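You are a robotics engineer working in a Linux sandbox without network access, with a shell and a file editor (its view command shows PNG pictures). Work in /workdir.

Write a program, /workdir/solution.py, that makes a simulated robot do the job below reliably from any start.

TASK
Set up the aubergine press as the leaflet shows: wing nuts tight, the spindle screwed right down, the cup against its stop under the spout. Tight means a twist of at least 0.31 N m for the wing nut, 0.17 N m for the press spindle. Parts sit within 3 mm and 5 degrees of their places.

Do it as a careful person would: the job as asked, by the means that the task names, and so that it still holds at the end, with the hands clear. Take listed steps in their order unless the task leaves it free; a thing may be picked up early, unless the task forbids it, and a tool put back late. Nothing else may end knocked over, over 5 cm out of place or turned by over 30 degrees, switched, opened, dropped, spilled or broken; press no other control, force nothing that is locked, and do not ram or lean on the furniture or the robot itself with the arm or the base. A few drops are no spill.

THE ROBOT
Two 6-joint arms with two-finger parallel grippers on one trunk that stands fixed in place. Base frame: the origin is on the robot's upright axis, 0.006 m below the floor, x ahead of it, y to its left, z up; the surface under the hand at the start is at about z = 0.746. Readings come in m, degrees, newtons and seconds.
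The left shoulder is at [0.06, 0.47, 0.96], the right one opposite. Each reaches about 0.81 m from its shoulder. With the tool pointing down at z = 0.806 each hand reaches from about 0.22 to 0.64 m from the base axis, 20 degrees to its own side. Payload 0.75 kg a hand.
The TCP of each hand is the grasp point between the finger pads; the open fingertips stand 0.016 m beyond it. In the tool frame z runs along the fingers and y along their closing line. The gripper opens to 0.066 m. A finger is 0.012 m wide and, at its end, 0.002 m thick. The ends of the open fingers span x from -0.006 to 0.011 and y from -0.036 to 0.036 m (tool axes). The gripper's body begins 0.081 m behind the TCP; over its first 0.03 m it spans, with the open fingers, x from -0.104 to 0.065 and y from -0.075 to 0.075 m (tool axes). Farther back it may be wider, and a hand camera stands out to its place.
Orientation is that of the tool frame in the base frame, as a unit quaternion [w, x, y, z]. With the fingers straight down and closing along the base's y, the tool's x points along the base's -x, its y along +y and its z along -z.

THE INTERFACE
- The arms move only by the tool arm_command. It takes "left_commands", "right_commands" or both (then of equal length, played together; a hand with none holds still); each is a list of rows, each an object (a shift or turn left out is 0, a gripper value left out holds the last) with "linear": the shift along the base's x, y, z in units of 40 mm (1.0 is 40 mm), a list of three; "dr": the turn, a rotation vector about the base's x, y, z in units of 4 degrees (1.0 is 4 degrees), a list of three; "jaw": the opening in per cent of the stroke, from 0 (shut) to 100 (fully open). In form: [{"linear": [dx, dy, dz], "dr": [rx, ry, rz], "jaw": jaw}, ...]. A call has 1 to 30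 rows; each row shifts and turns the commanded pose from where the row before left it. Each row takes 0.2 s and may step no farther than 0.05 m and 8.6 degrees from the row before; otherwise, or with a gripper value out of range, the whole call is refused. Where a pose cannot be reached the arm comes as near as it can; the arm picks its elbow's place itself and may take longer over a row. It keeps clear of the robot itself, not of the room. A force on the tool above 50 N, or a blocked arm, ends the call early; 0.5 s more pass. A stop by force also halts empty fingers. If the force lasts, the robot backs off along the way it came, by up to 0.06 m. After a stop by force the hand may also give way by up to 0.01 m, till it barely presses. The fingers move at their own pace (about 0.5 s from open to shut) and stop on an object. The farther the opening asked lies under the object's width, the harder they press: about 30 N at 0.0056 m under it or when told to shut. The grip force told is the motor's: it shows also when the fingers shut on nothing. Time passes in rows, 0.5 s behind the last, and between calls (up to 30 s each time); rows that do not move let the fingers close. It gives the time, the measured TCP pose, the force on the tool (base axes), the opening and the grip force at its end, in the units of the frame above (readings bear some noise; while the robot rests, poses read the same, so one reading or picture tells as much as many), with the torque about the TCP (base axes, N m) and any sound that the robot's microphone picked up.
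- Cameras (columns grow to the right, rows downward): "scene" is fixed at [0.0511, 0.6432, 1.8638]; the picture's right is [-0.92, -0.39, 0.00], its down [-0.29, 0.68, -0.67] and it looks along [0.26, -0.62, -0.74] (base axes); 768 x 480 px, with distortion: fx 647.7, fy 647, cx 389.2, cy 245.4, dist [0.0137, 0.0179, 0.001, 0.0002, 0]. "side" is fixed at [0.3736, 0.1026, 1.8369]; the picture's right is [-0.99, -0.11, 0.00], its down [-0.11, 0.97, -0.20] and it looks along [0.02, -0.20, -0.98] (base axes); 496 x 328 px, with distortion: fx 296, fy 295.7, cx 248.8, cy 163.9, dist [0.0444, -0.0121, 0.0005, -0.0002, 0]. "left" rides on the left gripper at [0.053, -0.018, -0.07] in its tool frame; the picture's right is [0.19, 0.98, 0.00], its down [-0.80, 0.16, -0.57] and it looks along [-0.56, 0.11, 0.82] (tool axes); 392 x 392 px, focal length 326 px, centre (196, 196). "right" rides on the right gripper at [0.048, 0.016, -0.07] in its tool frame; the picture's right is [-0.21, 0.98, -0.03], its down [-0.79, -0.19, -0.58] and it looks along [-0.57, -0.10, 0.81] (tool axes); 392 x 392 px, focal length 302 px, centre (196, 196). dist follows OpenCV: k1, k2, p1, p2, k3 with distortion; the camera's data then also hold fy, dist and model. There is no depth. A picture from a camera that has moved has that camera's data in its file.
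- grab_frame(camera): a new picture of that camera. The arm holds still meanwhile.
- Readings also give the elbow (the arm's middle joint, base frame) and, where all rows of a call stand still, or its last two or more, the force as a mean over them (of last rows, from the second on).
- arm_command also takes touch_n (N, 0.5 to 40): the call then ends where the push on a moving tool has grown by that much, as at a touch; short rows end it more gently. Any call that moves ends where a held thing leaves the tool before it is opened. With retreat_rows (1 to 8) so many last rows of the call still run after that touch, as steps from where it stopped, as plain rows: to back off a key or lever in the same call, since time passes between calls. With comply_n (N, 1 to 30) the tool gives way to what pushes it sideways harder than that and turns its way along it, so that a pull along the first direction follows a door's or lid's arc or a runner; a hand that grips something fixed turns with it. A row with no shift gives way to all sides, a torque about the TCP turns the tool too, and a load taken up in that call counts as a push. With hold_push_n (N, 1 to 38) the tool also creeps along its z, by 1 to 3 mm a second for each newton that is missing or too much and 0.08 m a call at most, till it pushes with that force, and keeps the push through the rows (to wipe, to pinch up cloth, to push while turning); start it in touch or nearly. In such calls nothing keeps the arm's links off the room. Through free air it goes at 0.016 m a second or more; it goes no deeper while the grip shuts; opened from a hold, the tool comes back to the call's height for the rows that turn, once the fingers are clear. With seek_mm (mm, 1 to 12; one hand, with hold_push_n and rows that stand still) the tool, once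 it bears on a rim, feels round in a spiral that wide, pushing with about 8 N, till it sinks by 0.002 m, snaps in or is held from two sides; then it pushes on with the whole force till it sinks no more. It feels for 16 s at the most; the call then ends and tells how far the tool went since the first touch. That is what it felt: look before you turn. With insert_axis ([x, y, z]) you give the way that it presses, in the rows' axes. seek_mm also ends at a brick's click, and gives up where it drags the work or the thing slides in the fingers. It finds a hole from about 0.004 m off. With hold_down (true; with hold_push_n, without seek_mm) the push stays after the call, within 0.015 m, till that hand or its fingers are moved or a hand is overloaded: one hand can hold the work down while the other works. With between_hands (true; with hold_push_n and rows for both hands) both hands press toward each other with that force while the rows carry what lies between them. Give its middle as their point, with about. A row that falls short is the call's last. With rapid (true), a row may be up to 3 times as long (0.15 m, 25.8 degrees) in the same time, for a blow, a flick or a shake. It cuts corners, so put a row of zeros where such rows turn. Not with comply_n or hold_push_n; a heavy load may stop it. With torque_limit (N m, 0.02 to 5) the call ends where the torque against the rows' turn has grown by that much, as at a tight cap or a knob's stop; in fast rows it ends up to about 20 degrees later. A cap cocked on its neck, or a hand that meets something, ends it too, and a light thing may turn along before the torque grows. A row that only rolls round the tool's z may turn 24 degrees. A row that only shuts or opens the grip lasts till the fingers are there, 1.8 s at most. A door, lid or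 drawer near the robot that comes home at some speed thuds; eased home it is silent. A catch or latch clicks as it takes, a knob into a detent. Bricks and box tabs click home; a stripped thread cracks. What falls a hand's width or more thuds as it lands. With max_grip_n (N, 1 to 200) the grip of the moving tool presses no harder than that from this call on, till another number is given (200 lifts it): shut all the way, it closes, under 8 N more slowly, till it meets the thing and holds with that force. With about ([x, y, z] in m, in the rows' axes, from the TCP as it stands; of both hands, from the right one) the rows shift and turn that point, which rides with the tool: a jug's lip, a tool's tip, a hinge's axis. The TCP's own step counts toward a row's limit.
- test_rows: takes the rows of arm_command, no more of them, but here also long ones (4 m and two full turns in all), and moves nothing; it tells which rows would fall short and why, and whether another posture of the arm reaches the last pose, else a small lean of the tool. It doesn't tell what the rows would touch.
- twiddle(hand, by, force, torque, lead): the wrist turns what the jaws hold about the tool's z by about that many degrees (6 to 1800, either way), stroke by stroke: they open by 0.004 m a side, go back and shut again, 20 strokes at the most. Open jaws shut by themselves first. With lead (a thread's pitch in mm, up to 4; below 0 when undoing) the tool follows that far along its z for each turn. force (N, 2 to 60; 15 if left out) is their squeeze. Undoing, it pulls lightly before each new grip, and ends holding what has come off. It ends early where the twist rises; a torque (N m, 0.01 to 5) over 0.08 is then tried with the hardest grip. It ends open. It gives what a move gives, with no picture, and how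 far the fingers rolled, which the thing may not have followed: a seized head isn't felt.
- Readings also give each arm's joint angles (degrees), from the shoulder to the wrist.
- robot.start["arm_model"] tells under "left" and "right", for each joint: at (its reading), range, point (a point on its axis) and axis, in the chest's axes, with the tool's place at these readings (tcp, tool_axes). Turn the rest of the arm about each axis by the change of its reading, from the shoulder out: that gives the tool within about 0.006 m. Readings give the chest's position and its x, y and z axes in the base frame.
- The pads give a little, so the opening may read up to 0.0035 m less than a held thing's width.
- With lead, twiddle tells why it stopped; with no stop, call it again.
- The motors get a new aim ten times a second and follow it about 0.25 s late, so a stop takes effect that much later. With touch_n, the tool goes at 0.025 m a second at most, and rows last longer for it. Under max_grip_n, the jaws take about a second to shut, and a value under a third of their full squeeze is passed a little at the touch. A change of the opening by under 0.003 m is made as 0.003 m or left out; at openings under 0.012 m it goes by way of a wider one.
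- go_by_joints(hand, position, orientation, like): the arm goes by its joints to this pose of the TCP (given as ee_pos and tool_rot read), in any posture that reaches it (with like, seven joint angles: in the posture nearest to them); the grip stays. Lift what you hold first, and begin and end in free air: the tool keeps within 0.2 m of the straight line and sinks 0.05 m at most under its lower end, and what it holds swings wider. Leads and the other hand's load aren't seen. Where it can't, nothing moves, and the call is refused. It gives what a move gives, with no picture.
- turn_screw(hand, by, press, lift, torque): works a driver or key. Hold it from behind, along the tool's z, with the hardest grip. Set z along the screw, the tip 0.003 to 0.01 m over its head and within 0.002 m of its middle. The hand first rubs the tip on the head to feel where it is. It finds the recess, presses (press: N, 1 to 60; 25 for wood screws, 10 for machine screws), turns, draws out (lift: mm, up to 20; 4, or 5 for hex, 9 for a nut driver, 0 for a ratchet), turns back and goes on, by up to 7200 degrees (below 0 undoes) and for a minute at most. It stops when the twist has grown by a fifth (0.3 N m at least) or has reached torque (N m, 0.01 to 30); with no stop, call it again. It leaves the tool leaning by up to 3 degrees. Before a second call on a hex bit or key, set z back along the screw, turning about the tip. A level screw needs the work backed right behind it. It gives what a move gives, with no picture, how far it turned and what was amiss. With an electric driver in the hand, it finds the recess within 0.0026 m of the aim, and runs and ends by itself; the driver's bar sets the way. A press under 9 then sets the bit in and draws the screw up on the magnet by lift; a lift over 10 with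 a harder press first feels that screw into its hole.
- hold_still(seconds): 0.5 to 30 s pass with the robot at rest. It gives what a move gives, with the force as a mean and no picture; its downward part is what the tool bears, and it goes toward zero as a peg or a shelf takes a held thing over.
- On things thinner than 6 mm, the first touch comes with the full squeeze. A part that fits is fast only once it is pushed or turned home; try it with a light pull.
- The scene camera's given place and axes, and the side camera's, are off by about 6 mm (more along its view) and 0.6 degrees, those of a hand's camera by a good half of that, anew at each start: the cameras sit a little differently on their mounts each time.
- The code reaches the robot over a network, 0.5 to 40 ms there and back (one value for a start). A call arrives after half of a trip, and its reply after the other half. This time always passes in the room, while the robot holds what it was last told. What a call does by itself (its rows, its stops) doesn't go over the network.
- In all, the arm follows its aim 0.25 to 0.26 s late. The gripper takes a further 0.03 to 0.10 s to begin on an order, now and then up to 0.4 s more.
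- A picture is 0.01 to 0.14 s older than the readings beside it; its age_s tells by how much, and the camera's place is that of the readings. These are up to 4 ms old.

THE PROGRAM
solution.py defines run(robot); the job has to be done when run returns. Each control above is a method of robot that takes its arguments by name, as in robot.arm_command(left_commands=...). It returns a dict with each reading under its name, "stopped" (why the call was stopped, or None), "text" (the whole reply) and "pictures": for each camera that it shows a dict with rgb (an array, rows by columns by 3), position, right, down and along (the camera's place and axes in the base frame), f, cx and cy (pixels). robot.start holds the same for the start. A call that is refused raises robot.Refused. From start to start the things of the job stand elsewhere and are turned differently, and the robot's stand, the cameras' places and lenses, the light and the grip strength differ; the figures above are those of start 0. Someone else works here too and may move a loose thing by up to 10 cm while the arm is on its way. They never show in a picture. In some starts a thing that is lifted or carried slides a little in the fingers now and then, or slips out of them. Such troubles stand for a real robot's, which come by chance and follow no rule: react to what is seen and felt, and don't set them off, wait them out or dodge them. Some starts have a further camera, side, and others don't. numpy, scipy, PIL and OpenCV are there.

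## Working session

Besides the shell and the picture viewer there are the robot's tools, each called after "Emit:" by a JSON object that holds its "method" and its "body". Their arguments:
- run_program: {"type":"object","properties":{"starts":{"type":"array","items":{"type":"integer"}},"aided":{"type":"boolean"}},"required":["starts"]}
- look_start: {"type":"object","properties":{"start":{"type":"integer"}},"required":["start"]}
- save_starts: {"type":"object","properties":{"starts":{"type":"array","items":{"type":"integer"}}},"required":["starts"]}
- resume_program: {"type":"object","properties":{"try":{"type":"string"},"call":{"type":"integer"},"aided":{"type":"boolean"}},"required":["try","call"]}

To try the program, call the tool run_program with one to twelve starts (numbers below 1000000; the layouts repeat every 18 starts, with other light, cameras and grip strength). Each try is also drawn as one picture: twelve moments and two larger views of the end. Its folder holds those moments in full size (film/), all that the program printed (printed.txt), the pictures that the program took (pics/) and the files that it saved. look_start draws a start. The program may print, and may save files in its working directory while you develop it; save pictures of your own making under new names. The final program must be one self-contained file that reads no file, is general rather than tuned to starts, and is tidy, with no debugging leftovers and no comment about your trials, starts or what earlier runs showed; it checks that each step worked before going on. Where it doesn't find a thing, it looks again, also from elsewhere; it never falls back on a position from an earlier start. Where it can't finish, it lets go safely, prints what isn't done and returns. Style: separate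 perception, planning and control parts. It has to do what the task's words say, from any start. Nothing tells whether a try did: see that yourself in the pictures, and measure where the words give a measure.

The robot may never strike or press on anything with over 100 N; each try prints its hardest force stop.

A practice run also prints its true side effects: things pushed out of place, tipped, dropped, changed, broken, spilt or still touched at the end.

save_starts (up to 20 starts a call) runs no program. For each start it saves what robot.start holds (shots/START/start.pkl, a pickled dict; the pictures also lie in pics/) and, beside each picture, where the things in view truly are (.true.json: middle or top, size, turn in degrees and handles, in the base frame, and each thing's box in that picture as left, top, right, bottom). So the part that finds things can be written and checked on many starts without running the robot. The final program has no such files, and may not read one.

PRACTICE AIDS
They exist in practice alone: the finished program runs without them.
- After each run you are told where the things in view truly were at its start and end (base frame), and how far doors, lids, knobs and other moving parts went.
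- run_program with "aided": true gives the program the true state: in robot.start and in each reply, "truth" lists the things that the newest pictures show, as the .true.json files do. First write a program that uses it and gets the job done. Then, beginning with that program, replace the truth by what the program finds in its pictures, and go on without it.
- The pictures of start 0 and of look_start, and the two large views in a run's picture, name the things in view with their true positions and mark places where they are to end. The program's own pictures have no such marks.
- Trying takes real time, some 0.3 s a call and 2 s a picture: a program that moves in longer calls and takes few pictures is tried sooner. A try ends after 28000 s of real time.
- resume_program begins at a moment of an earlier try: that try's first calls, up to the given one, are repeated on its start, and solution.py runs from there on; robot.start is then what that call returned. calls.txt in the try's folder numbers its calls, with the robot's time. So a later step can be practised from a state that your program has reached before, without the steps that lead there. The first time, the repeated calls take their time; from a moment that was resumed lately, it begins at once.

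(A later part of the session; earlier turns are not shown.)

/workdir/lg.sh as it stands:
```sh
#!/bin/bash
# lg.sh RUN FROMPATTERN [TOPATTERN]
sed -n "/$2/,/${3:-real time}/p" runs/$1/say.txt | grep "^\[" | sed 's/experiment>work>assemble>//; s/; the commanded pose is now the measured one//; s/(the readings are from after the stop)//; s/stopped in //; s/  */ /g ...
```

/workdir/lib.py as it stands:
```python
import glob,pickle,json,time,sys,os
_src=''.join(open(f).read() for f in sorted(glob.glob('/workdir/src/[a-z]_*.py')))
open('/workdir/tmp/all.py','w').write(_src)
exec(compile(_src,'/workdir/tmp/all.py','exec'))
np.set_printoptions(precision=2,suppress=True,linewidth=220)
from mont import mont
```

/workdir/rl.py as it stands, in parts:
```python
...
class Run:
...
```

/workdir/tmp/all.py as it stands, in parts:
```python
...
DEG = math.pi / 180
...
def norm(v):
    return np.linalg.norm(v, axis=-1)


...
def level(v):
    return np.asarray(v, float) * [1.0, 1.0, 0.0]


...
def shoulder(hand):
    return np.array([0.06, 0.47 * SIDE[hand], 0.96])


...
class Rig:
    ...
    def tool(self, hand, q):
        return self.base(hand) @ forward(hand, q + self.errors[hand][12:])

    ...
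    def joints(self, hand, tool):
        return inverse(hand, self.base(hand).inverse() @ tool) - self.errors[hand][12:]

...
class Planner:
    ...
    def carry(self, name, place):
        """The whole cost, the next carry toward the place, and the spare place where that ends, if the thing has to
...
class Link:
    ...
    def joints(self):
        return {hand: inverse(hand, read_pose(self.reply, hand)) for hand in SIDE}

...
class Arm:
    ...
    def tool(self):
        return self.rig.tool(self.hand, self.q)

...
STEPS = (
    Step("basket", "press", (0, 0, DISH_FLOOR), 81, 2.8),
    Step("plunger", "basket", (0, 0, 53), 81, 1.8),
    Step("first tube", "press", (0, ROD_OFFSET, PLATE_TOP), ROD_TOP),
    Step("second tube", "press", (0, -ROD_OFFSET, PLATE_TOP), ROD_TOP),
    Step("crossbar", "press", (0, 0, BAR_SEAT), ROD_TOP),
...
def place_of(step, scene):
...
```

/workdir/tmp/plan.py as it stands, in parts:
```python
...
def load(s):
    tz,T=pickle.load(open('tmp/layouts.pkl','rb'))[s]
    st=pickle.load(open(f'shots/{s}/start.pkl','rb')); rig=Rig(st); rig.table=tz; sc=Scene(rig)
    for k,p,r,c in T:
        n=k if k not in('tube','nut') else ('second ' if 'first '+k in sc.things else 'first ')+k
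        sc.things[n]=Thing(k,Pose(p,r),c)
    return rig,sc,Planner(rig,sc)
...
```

```bash
cd /workdir && cat runs/019_start12/say.txt | cut -c1-200
```

```text
[507] q [61.79 46.1  82.54 -3.83 23.18  0.21] [-0.66 -0.34 -0.05]
[508] 2 F [ 5.3 11.7  8.1] tip [-0.93 -0.28 -0.02] 
     defl [ 0.05  1.73  0.57 -0.51  0.21  0.58] read [-0.58  7.52  7.55 -0.    3.26  0.  ] T [-0.39, 0.16, -0.06]
[509] 6 F [ 4.1  7.6 15.9] tip [-0.96 -0.14 -0.12] 
     defl [ 0.06  2.76  0.61 -0.6   0.72  0.74] read [-0.04 11.19  8.52  0.09  3.18  0.01] T [-0.49, 0.19, -0.02]
[510] 12 F [ 1.1  4.2 24.4] tip [-1.14  0.01 -0.24] 
     defl [-0.01  4.24  0.99 -0.24  0.9   0.41] read [-0.62 15.22  9.64  0.03  3.13  0.  ] T [-0.45, 0.22, -0.05]
[511] 18 F [ 1.3  2.6 32. ] tip [-1.27  0.19 -0.26] 
     defl [-0.07  5.76  1.22  0.02  1.33  0.17] read [-0.06 19.39 11.64  0.15  3.59  0.01] T [-0.43, 0.28, 0.01]
[512] 24 F [-2.1 -4.  39.8] tip [-1.46  0.38 -0.31] 
     defl [-0.21  7.25  1.57  0.87  1.54 -0.64] read [ 0.05 22.37 11.37  0.2   2.88  0.02] T [-0.16, 0.19, 0.01]
[513] 30 F [-2.2 -1.6 48.6] tip [-1.76  0.37 -0.31] 
     defl [-0.25  8.78  1.82  0.95  1.85 -0.7 ] read [-0.68 27.97 15.06  0.15  4.13  0.01] T [-0.45, 0.34, -0.02]
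[514] STOPPED stopped in row 2 (right hand): the force on the tool passed its limit at 50 N (the readings are from after the stop); the commanded pose is now the measured one experiment
[515] the right arm was stopped: stopped in row 2 (right hand): the force on the tool passed its limit at 50 N (the readings are from after the stop); the commanded pose is now the measured one
[527] q [  47.14   53.29   80.24   68.8    45.83 -117.66] [0.21 0.35 0.32]
[528] 2 F [-3.9 -3.4  8.4] tip [0.26 0.49 0.26] 
     defl [ 0.02  1.64  0.51 -0.5  -0.23  0.25] read [-1.02  3.56  0.57 -0.39 -1.39 -0.04] T [0.01, -0.2, -0.07]
[529] 6 F [-2.3 -3.4 14.7] tip [0.21 0.55 0.14] 
     defl [-0.01  2.61  0.71 -0.61 -0.37 -0.12] read [-0.21  7.35  2.76 -1.05 -1.46 -0.02] T [-0.03, -0.13, 0.0]
[530] 12 F [-6.6 -8.6 24.8] tip [0.16 0.71 0.12] 
     defl [ 0.06  3.96  0.99 -1.28 -0.74 -0.38] read [-0.94 11.5   3.23 -1.41 -3.09 -0.07] T [0.19, -0.01, -0.14]
[531] 18 F [-6.1 -9.  34.8] tip [ 0.13  0.81 -0.01] 
     defl [ 0.01  5.46  1.1  -1.73 -0.73 -0.18] read [-0.57 17.14  6.11 -2.37 -3.64 -0.07] T [0.01, -0.12, -0.15]
[532] 24 F [ 1.7 -1.  40.1] tip [0.01 1.05 0.01] 
     defl [ 0.1   6.8   1.29 -2.71 -1.13  0.5 ] read [ 1.14 22.63 11.6  -3.99 -2.4   0.02] T [0.12, 0.29, 0.31]
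[533] STOPPED stopped in row 3 (right hand): the force on the tool passed its limit at 50 N (the readings are from after the stop); the commanded pose is now the measured one experiment
[534] the right arm was stopped: stopped in row 3 (right hand): the force on the tool passed its limit at 50 N (the readings are from after the stop); the commanded pose is now the measured one
[546] q [  48.33   68.33   42.18   38.     77.95 -110.26] [-0.56 -0.93 -0.  ]
[547] 2 F [17.8 19.5  6.7] tip [-0.68 -0.87 -0.  ] 
     defl [ 0.25  1.81  0.04 -1.19  0.08  0.54] read [ 3.45  9.77  9.23 -1.94  5.28  0.22] T [-0.22, 0.26, 0.25]
[548] 6 F [ 0.5 -2.1 15.8] tip [-0.67 -0.81 -0.07] 
     defl [ 0.3   2.89 -0.11 -1.68  0.11  0.52] read [ 0.85  8.67  3.85 -1.51 -0.83 -0.01] T [0.24, 0.12, -0.09]
[549] 12 F [19. 18. 21.] tip [-0.71 -0.67 -0.14] 
     defl [ 0.36  4.63 -0.57 -2.36  0.51  0.89] read [ 4.48 17.79 12.99 -3.36  4.69  0.22] T [-0.19, 0.35, 0.34]
[551] the right arm was stopped: out of reach
[554] real time 74 s, cpu 1 s
```

```bash
cd /workdir && cat ed.py && cat src/d_vision.py | sed -n 1,150p && cat tmp/plan.py
```

```text
def sub(f,a,b):
    f=[g for g in __import__('glob').glob('/workdir/src/%s_*.py'%f)][0] if len(f)==1 else f
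    s=open(f).read(); assert s.count(a)==1,(f,a,s.count(a)); open(f,'w').write(s.replace(a,b))
def between(f,a,b,new):
    f=[g for g in __import__('glob').glob('/workdir/src/%s_*.py'%f)][0] if len(f)==1 else f
    s=open(f).read(); assert s.count(a)==1,(f,a,s.count(a)); i=s.index(a); j=s.index(b,i+1) if b else len(s); open(f,'w').write(s[:i]+new+s[j:])


# ======================================================================================
# Perception: finding things and fitting their shapes to the edges in the pictures
# ======================================================================================

EDGE_BINS = 8
KEY_HEIGHTS = {"press": (PLATE_TOP, 86), "basket": (81,), "plunger": (13, 45.7), "tube": (158,), "crossbar": (15,),
               "nut": (11, 22), "spindle": (94.8,), "cup": (41,), "block": (32.5,), "leaflet": (0, 268)}
SYMMETRY = {"press": 360, "leaflet": 360, "crossbar": 180, "block": 180, "nut": 180, "spindle": 60}


def levelled(view):
    """The picture at a standard brightness."""
    image = view.rgb.astype(np.float32)
    return cv2.GaussianBlur(image * np.float32(170 / max(np.percentile(image[::4, ::4].max(-1), 85), 30)), (0, 0), 0.6)


def slopes(image):
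    return cv2.Scharr(image, -1, 1, 0, scale=1 / 32), cv2.Scharr(image, -1, 0, 1, scale=1 / 32)


def edge_field(image):
    """For each pixel the edge's strength (0 to 1) times the cosine and sine of twice its normal's angle."""
    gx, gy = slopes(image)
    xx, yy, xy = (cv2.transform(a * b, np.ones((1, 3))) for a, b in ((gx, gx), (gy, gy), (gx, gy)))
    size = np.sqrt(xx + yy) + 1e-3
    return cv2.merge([xx - yy, 2 * xy]) / (size * (size + 12))[..., None]


def edge_pyramid(view):
    """Edge strength by direction, pooled ever more coarsely."""
    if "pyramid" not in view.cache:
        angles = 2 * math.pi * np.arange(EDGE_BINS) / EDGE_BINS
        maps = edge_field(levelled(view)) @ np.array([np.cos(angles), np.sin(angles)], np.float32)
        maps, view.cache["pyramid"] = np.clip(255 * maps, 0, 255).astype(np.uint8), []
        for _ in range(4):
            view.cache["pyramid"].append(cv2.GaussianBlur(maps, (0, 0), 0.6))
            maps = np.ascontiguousarray(cv2.dilate(maps, np.ones((3, 3)))[::2, ::2])
    return view.cache["pyramid"]


def edge_peaks(view, pixels, normals, reach):
    """Offsets and strengths of the edges that lie along each normal."""
    offsets = np.arange(-reach, reach + 0.01, 0.5)
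    places = (pixels[:, None] + offsets[:, None] * normals[:, None]).astype(np.float32)
    if "slopes" not in view.cache:
        view.cache["slopes"] = slopes(levelled(view))
    gx, gy = (cv2.remap(g, places, None, cv2.INTER_CUBIC) for g in view.cache["slopes"])
    nx, ny = normals[:, None, :1], normals[:, None, 1:]
    g = np.maximum(norm(gx * nx + gy * ny) - norm(gy * nx - gx * ny), 0)
    before, here, after = g[:, :-2], g[:, 1:-1], g[:, 2:]
    fine = np.clip(0.5 * (before - after) / np.minimum(before - 2 * here + after, -1e-6), -0.5, 0.5)
    return offsets[1:-1] + 0.5 * fine, ((here >= before) & (here > after)) * here ** 2 / (here ** 2 + 25)


def arm_screens(rig, view):
    """The parts of the robot that may hide something in this view."""
    return [body for hand in SIDE for body in rig.bodies(hand, view.joints[hand], view.openings[hand])
            if hand != view.name or body.kind == "finger"]


def unscreened(rig, view):
    """A mask of the pixels that do not show the robot."""
    if "unscreened" not in view.cache:
        grid = np.stack(np.meshgrid(*(np.arange(1.5, n, 4) for n in view.size)), -1)
        rays = view.rays(grid.reshape(-1, 2))
        hidden = np.any([b.hides(view.pose.p, view.pose.p + 3 * rays) for b in arm_screens(rig, view)], axis=0)
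        hidden = cv2.resize(hidden.reshape(grid.shape[:2]).astype(np.float32), tuple(map(int, view.size)))
        view.cache["unscreened"] = cv2.erode((hidden < 0.1).astype(np.uint8), np.ones((7, 7)),
                                             borderType=cv2.BORDER_CONSTANT, borderValue=0)
    return view.cache["unscreened"]


def leeway(shift_mm, turn_deg, scale=0.0):
    return np.array([*np.multiply(shift_mm, MM), *np.radians(turn_deg), scale]) + 1e-7


class EdgeFit:
    """Fits a thing's pose, and perhaps its scale, to the edges in some views.

    The spread tells how far the guess may be off. A thing in a hand is given and fitted in that
    hand's tool frame, and turns about the grasp point.
    """

    def __init__(self, rig, guess, views, spread, others=(), hand=None):
        self.rig, self.guess, self.views, self.spread, self.others = rig, guess, views, spread, others
        self.frames = [rig.tool(hand, v.joints[hand]) if hand else Pose() for v in views]
        self.pivot = np.zeros(3) if hand else guess.pose.p
        self.change, self.covariance = np.zeros(7), np.diag(spread ** 2)
        self.quality, self.weakest, self.count = 0.0, 0.0, 0
        self.search()
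        for width in (1.3, 0.9, 0.7):
            self.refine(width)

    @property
    def thing(self):
        pose = self.guess.pose.turned(self.change[3:6], self.pivot).shifted(self.change[:3])
        return self.guess.at(pose, self.guess.scale * (1 + self.change[6]))

    def samples(self):
        """For each view that shows the thing: pixels, normals, and how the pixels follow the seven values."""
        thing = self.thing
        for view, frame in zip(self.views, self.frames):
            points, tangents = thing.at(frame @ thing.pose).outline(view.pose.p)
            pixels = view.project(points)
            seen = view.contains(pixels)
            seen[seen] = unscreened(self.rig, view)[tuple(pixels[seen].round().astype(int).T[::-1])] > 0
            for other in self.others:
                seen[seen] = ~other.hides(view.pose.p, points[seen])
            if seen.sum() >= 8:
                d, p = view.derivative(points[seen]), frame.local(points[seen])
                normals = unit((d @ tangents[seen, :, None])[..., 0])[:, ::-1] * [1, -1]
                motion = np.concatenate([np.tile(np.eye(3), (len(p), 1, 1)), -skew(p - self.pivot - self.change[:3]),
                                         (p - thing.pose.p)[..., None]], 2)
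                yield view, pixels[seen], normals, d @ frame.r @ motion

    def search(self):
        """Tries many poses and breeds the best, from coarse to fine."""
        random = np.random.default_rng(0)
        samples = [(view, *(a[::1 + len(pixels) // 120] for a in (pixels, normals, motion)))
                   for view, pixels, normals, motion in self.samples()]
        best = np.zeros((1, 7))
        for width in np.geomspace(1.2, 0.06, 7):
            tries = best[random.integers(len(best), size=500)] + width * random.standard_normal((500, 7))
            tries = np.vstack([best, tries])
            score, count = 0.0, 10
            for view, pixels, normals, motion in samples:
                motion = motion * self.spread
                coarse = int(np.clip(math.log2(0.6 * width * norm(motion).mean() + 1e-9), 0, 3))
                maps = edge_pyramid(view)[coarse]
                at = ((pixels[..., None] + motion @ tries.T) / 2 ** coarse + 0.5).astype(int)
                bins = np.round(np.arctan2(normals[:, 1], normals[:, 0]) * EDGE_BINS / math.pi).astype(int) % EDGE_BINS
                score += maps[at[:, 1].clip(0, maps.shape[0] - 1), at[:, 0].clip(0, maps.shape[1] - 1),
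                              bins[:, None]].sum(0) / 255
                count += len(pixels)
            best = tries[np.argsort(0.002 * (tries ** 2).sum(1) - score / count)[:25]]
        self.change = best[0] * self.spread

    def refine(self, width):
        """Draws the outline to the edges within the width (pixels); each view may be a little off as a whole."""
        terms = [(*edge_peaks(view, pixels, normals, 4), normals, (normals[:, None] @ motion)[:, 0], np.zeros(2))
                 for view, pixels, normals, motion in self.samples()]
        step = np.zeros(7)
        for _ in range(5):
            h, g, hits = np.diag(self.spread ** -2.0), -self.change / self.spread ** 2, []
            shifts = []
            for offsets, strengths, normals, motion, shift in terms:
                pull = strengths * np.exp(-0.5 * ((offsets - (motion @ step + normals @ shift)[:, None]) / width) ** 2)
                pull /= pull.sum(1, keepdims=True) + 0.25
from measure import *
def load(s):
    tz,T=pickle.load(open('tmp/layouts.pkl','rb'))[s]
    st=pickle.load(open(f'shots/{s}/start.pkl','rb')); rig=Rig(st); rig.table=tz; sc=Scene(rig)
    for k,p,r,c in T:
        n=k if k not in('tube','nut') else ('second ' if 'first '+k in sc.things else 'first ')+k
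        sc.things[n]=Thing(k,Pose(p,r),c)
    return rig,sc,Planner(rig,sc)
def one(s):
    rig,sc,pl=load(s); out=[]; t=time.time()
    for st in STEPS:
        p=place_of(st,sc); o=st.name[-4:]
        for k in range(3):
            cost,leg,spare=pl.carry(st.name,p)
            if cost==math.inf: o+=' -------'; break
            o+=' %s%2d%s %.1f'%(leg.hold.hand[0],round(180-leg.hold.tool.tilt/DEG),'/%d'%leg.hold.grip.turn if leg.hold.grip.turn else '',leg.cost)
            sc.things[st.name]=sc.things[st.name].at(leg.goal)
            if not spare: break
        sc.things[st.name]=sc.things[st.name].at(p.poses[0])
        if PARTS[st.name] in THREADS:
            try: a=pl.stance(st.name); o+=' [%s%.0f %.0f %.1f]'%(a.hand[0],a.lean/DEG,(a.high-a.low)/DEG,a.cost)
            except Trouble: o+=' [-----]'
        out.append(o)
    return '%2d '%s+'|'.join(out)+' %.0fs'%(time.time()-t)
if __name__=='__main__':
    from multiprocessing import Pool
    for l in Pool(2).imap(one,[int(a) for a in sys.argv[1:]] or range(18)): print(l,flush=True)
```

```bash
cd /workdir && ./lg.sh 014_start4 "===== basket" "===== plunger" | cut -c1-200 | head -30; cat > tmp/t.py <<'E'
from plan import *
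np.set_printoptions(precision=0,suppress=True,linewidth=200)
for s in range(18):
    rig,sc,pl=load(s); st=STEPS[0]; c,leg,sp=pl.carry('basket',place_of(st,sc)); h=leg.hold.hand
    print(s,h,'relay' if sp else '','%.1f'%c,[('%.2f'%norm(level((p@leg.hold.tool).p-shoulder(h))),rig.joints(h,p@leg.hold.tool)[1:3]/DEG) for p in (leg.start,leg.goal)],'lean %.0f'%(180-leg.hold.tool.tilt/DEG))
E
./py tmp/t.py
```

```text
[59] ===== basket clock 114
[59] LEG basket right 0.46 lean 45 cant 0 ((0, 47.4, 72), 0)
[63] fit#68 basket [63] q0.72 n145 d [-1.09 -0.74 0.81] [0. 0. 0.]
[65] fit#69 basket [63, 65] q0.74 n247 d [ 1.31 0.01 -0.18] [ 0. -0. -0.]
[69] opening 3.3 for 4.0
[71] STOPPED row 8 (right hand): the force on the tool passed its limit at 50 N bring>take>lift>slide>travel>follow
[72] MISHAP the right arm was stopped: row 8 (right hand): the force on the tool passed its limit at 50 N 
[74] STOPPED row 4 (right hand): the force on the tool passed its limit at 50 N make_safe>put_back>insert>move>travel>follow
[85] LEG basket right 0.65 lean 45 cant 0 ((0, 47.4, 72), 0)
[88] fit#70 basket [88] q0.62 n145 d [-1.02 -3.76 1.04] [ 0. -0. -0.]
[90] fit#71 basket [88, 90] q0.59 n250 d [-0.13 -0.7 0.47] [ 0. -0. -0.]
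[94] opening 2.2 for 4.0
[96] STOPPED row 4 (right hand): the force on the tool passed its limit at 50 N bring>take>lift>slide>travel>follow
[97] MISHAP the right arm was stopped: row 4 (right hand): the force on the tool passed its limit at 50 N 
[99] STOPPED row 6 (right hand): the force on the tool passed its limit at 50 N make_safe>put_back>insert>move>travel>follow
[109] LEG basket right 0.88 lean 45 cant 0 ((0, 47.4, 72), 0)
[112] fit#72 basket [112] q0.55 n148 d [0.1 0.47 0.3 ] [ 0. -0. -0.]
[122] fit#73 block [116, 118, 120, 121, 122] q0.89 n504 d [-0.1 -0.05 -0.22] [-0. -0. 0.09]
[122] fit#74 plunger [116, 118, 120, 121, 122] q0.89 n320 d [0. 0.17 0.01] [-0. -0. 0.]
[122] fit#75 crossbar [116, 118, 120, 121, 122] q0.87 n804 d [-0.15 0.04 -0.05] [-0. -0. -0.05]
[122] fit#76 cup [116, 118, 120, 121, 122] q0.84 n276 d [-0.3 0.23 -0.14] [-0. -0. -0.]
[122] fit#77 tube [116, 118, 120, 121, 122] q0.76 n309 d [-0.37 0.37 0.18] [ 0.18 -0.01 -0. ]
[122] fit#78 tube [116, 118, 120, 121, 122] q0.78 n308 d [-0.18 0.08 0.22] [ 0.07 0.02 -0. ]
[122] fit#79 spindle [116, 118, 120, 121, 122] q0.76 n179 d [-0.42 -0.06 0.17] [ 0. -0. 1.22]
[122] fit#80 nut [116, 118, 120, 121, 122] q0.71 n380 d [ 0.24 -0.03 -0.04] [-0. 0. -0.25]
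[122] fit#81 nut [116, 118, 120, 121, 122] q0.78 n631 d [ 0.16 -0.09 -0.5 ] [0. 0. 0.33]
[122] fit#82 basket [116, 118, 120, 121, 122] q0.82 n852 d [-0.1 -0.84 0.52] [-0. -0. 0.]
[122] fit#83 basket [116, 118, 120, 121, 122] q0.36 n243 d [ 0.95 7.33 -0.32] [-0. -0. 0.]
[122] fit#84 basket [116, 118, 120, 121, 122] q0.43 n304 d [-1.29 1.26 0.01] [ 0. 0. -0.]
[122] fit#85 basket [116, 118, 120, 121, 122] q0.40 n503 d [2.08 0.19 0.28] [-0. -0. -0.]
0 right  0.2 [('0.67', array([55., 51.])), ('0.56', array([27., 89.]))] lean 30
1 left  0.4 [('0.45', array([ 24., 111.])), ('0.65', array([47., 54.]))] lean 30
2 left  0.5 [('0.48', array([ 29., 107.])), ('0.68', array([49., 53.]))] lean 38
3 right  0.3 [('0.69', array([57., 52.])), ('0.64', array([42., 68.]))] lean 38
4 right  0.5 [('0.69', array([58., 54.])), ('0.66', array([44., 65.]))] lean 45
5 left  0.5 [('0.53', array([35., 98.])), ('0.69', array([48., 57.]))] lean 45
6 left  0.5 [('0.48', array([ 30., 106.])), ('0.68', array([50., 53.]))] lean 38
7 left relay 1.6 [('0.52', array([36., 85.])), ('0.49', array([32., 92.]))] lean 10
8 left  1.0 [('0.53', array([36., 99.])), ('0.72', array([57., 43.]))] lean 45
9 left relay 1.6 [('0.58', array([48., 61.])), ('0.49', array([32., 92.]))] lean 10
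10 left  0.6 [('0.50', array([ 32., 104.])), ('0.69', array([53., 48.]))] lean 38
11 right  0.7 [('0.71', array([62., 45.])), ('0.67', array([46., 63.]))] lean 45
12 left  1.1 [('0.54', array([37., 98.])), ('0.72', array([58., 42.]))] lean 45
13 left  0.6 [('0.49', array([ 29., 111.])), ('0.70', array([50., 54.]))] lean 45
14 left  0.6 [('0.51', array([ 34., 105.])), ('0.70', array([52., 53.]))] lean 45
15 right  0.2 [('0.63', array([48., 68.])), ('0.64', array([44., 63.]))] lean 30
16 right  0.2 [('0.66', array([53., 58.])), ('0.63', array([42., 64.]))] lean 30
17 left  0.6 [('0.53', array([ 36., 100.])), ('0.70', array([52., 53.]))] lean 45
```

```bash
cd /workdir && cat > tmp/t.py <<'E'
from rl import *
np.set_printoptions(precision=0,suppress=True,linewidth=200)
for d in sorted(glob.glob('runs/01[34]_start*')):
    try: R=Run(os.path.basename(d))
    except Exception: continue
    out=[]
    for n,c in sorted(R.calls.items()):
        hs=[h for h,t in c['state']['held'].items() if t[0]=='basket']
        if not hs or c['name']!='arm_command' or hs[0]+'_commands' not in c['args'] or 'nudge' in c['where'] or 'jaws' in c['where']: continue
        h=hs[0]; r=c['reply']; w=c['where'].split('>')
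        out.append('%s %.2f:%.0f%s'%(w[-4][:4]+w[-3][0],norm(level(np.array(r[h+'_ee_pos'])-shoulder(h))),norm(r[h+'_force']),'!' if r['stopped'] else '')); load=c['state']['arms'][h]['load']
    print(d[5:],'%.0f'%load,' | '.join(out[:9]))
E
./py tmp/t.py
```

```text
Traceback (most recent call last):
  File "/workdir/tmp/t.py", line 11, in <module>
    out.append('%s %.2f:%.0f%s'%(w[-4][:4]+w[-3][0],norm(level(np.array(r[h+'_ee_pos'])-shoulder(h))),norm(r[h+'_force']),'!' if r['stopped'] else '')); load=c['state']['arms'][h]['load']
                                                                                                                                                              ~~~~~~~~~~~~~~~~~~~~~^^^^^^^^
KeyError: 'load'
```

```bash
cd /workdir && sed -i "s/\[h\]\['load'\]/[h].get('load',-1)/" tmp/t.py && ./py tmp/t.py
```

```text
013_start0 -1 takes 0.66:12 | insem 0.56:4 | insem 0.56:4 | inses 0.56:17
013_start10 -1 takes 0.50:11 | insem 0.67:9 | insem 0.70:7 | inses 0.70:36
013_start13 -1 takes 0.49:12 | insem 0.66:6 | insem 0.69:6 | inses 0.69:21
013_start15 -1 takes 0.62:13 | insem 0.63:21 | inses 0.63:27
013_start2 -1 takes 0.48:13 | insem 0.64:4 | insem 0.67:4 | inses 0.67:32
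013_start3 -1 takes 0.68:11 | insem 0.64:5 | insem 0.64:4 | inses 0.64:22
013_start4 -1 takes 0.69:23 | insem 0.68:2!
013_start5 -1 takes 0.53:16 | insem 0.64:34 | insem 0.69:5 | inses 0.69:31
013_start7 -1 takes 0.56:12 | insem 0.49:4 | inses 0.50:13 | takes 0.56:12 | insem 0.60:24 | inses 0.60:27
013_start9 -1 takes 0.62:36 | insem 0.60:22!
014_start0 3 lifts 0.66:12 | lifts 0.66:21 | insem 0.56:2 | insem 0.56:4 | inses 0.56:18
014_start10 2 lifts 0.50:11 | insem 0.64:33 | insem 0.70:4 | inses 0.70:36
014_start11 2 lifts 0.46:13 | insem 0.66:32 | insem 0.73:2 | inses 0.73:18
014_start12 2 lifts 0.54:12 | lifts 0.54:20 | insem 0.67:38 | insem 0.72:2 | inses 0.72:15! | insem 0.71:33! | lifts 0.65:13 | lifts 0.65:15 | insem 0.65:4
014_start16 1 lifts 0.64:11 | lifts 0.64:11 | insem 0.63:7 | inses 0.63:7
014_start17 5 lifts 0.52:19 | lifts 0.53:16 | insem 0.70:40 | insem 0.70:14 | inses 0.70:38 | insem 0.70:32!
014_start4 6 lifts 0.69:25 | lifts 0.69:15! | insem 0.69:7! | lifts 0.68:23 | lifts 0.68:11! | insem 0.68:14! | lifts 0.68:23 | lifts 0.68:19! | insem 0.68:15!
014_start6 4 lifts 0.47:17 | lifts 0.47:18 | insem 0.65:5 | insem 0.68:1 | inses 0.68:33 | insem 0.68:28!
014_start8 3 lifts 0.53:15 | lifts 0.53:15 | insem 0.33:16 | insem 0.67:29 | insem 0.72:35 | inses 0.72:12! | insem 0.72:32!
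014_start9 3 lifts 0.57:14 | lifts 0.58:14 | insem 0.49:3 | inses 0.49:15 | lifts 0.56:15 | lifts 0.56:13 | insem 0.59:28 | inses 0.59:28
```

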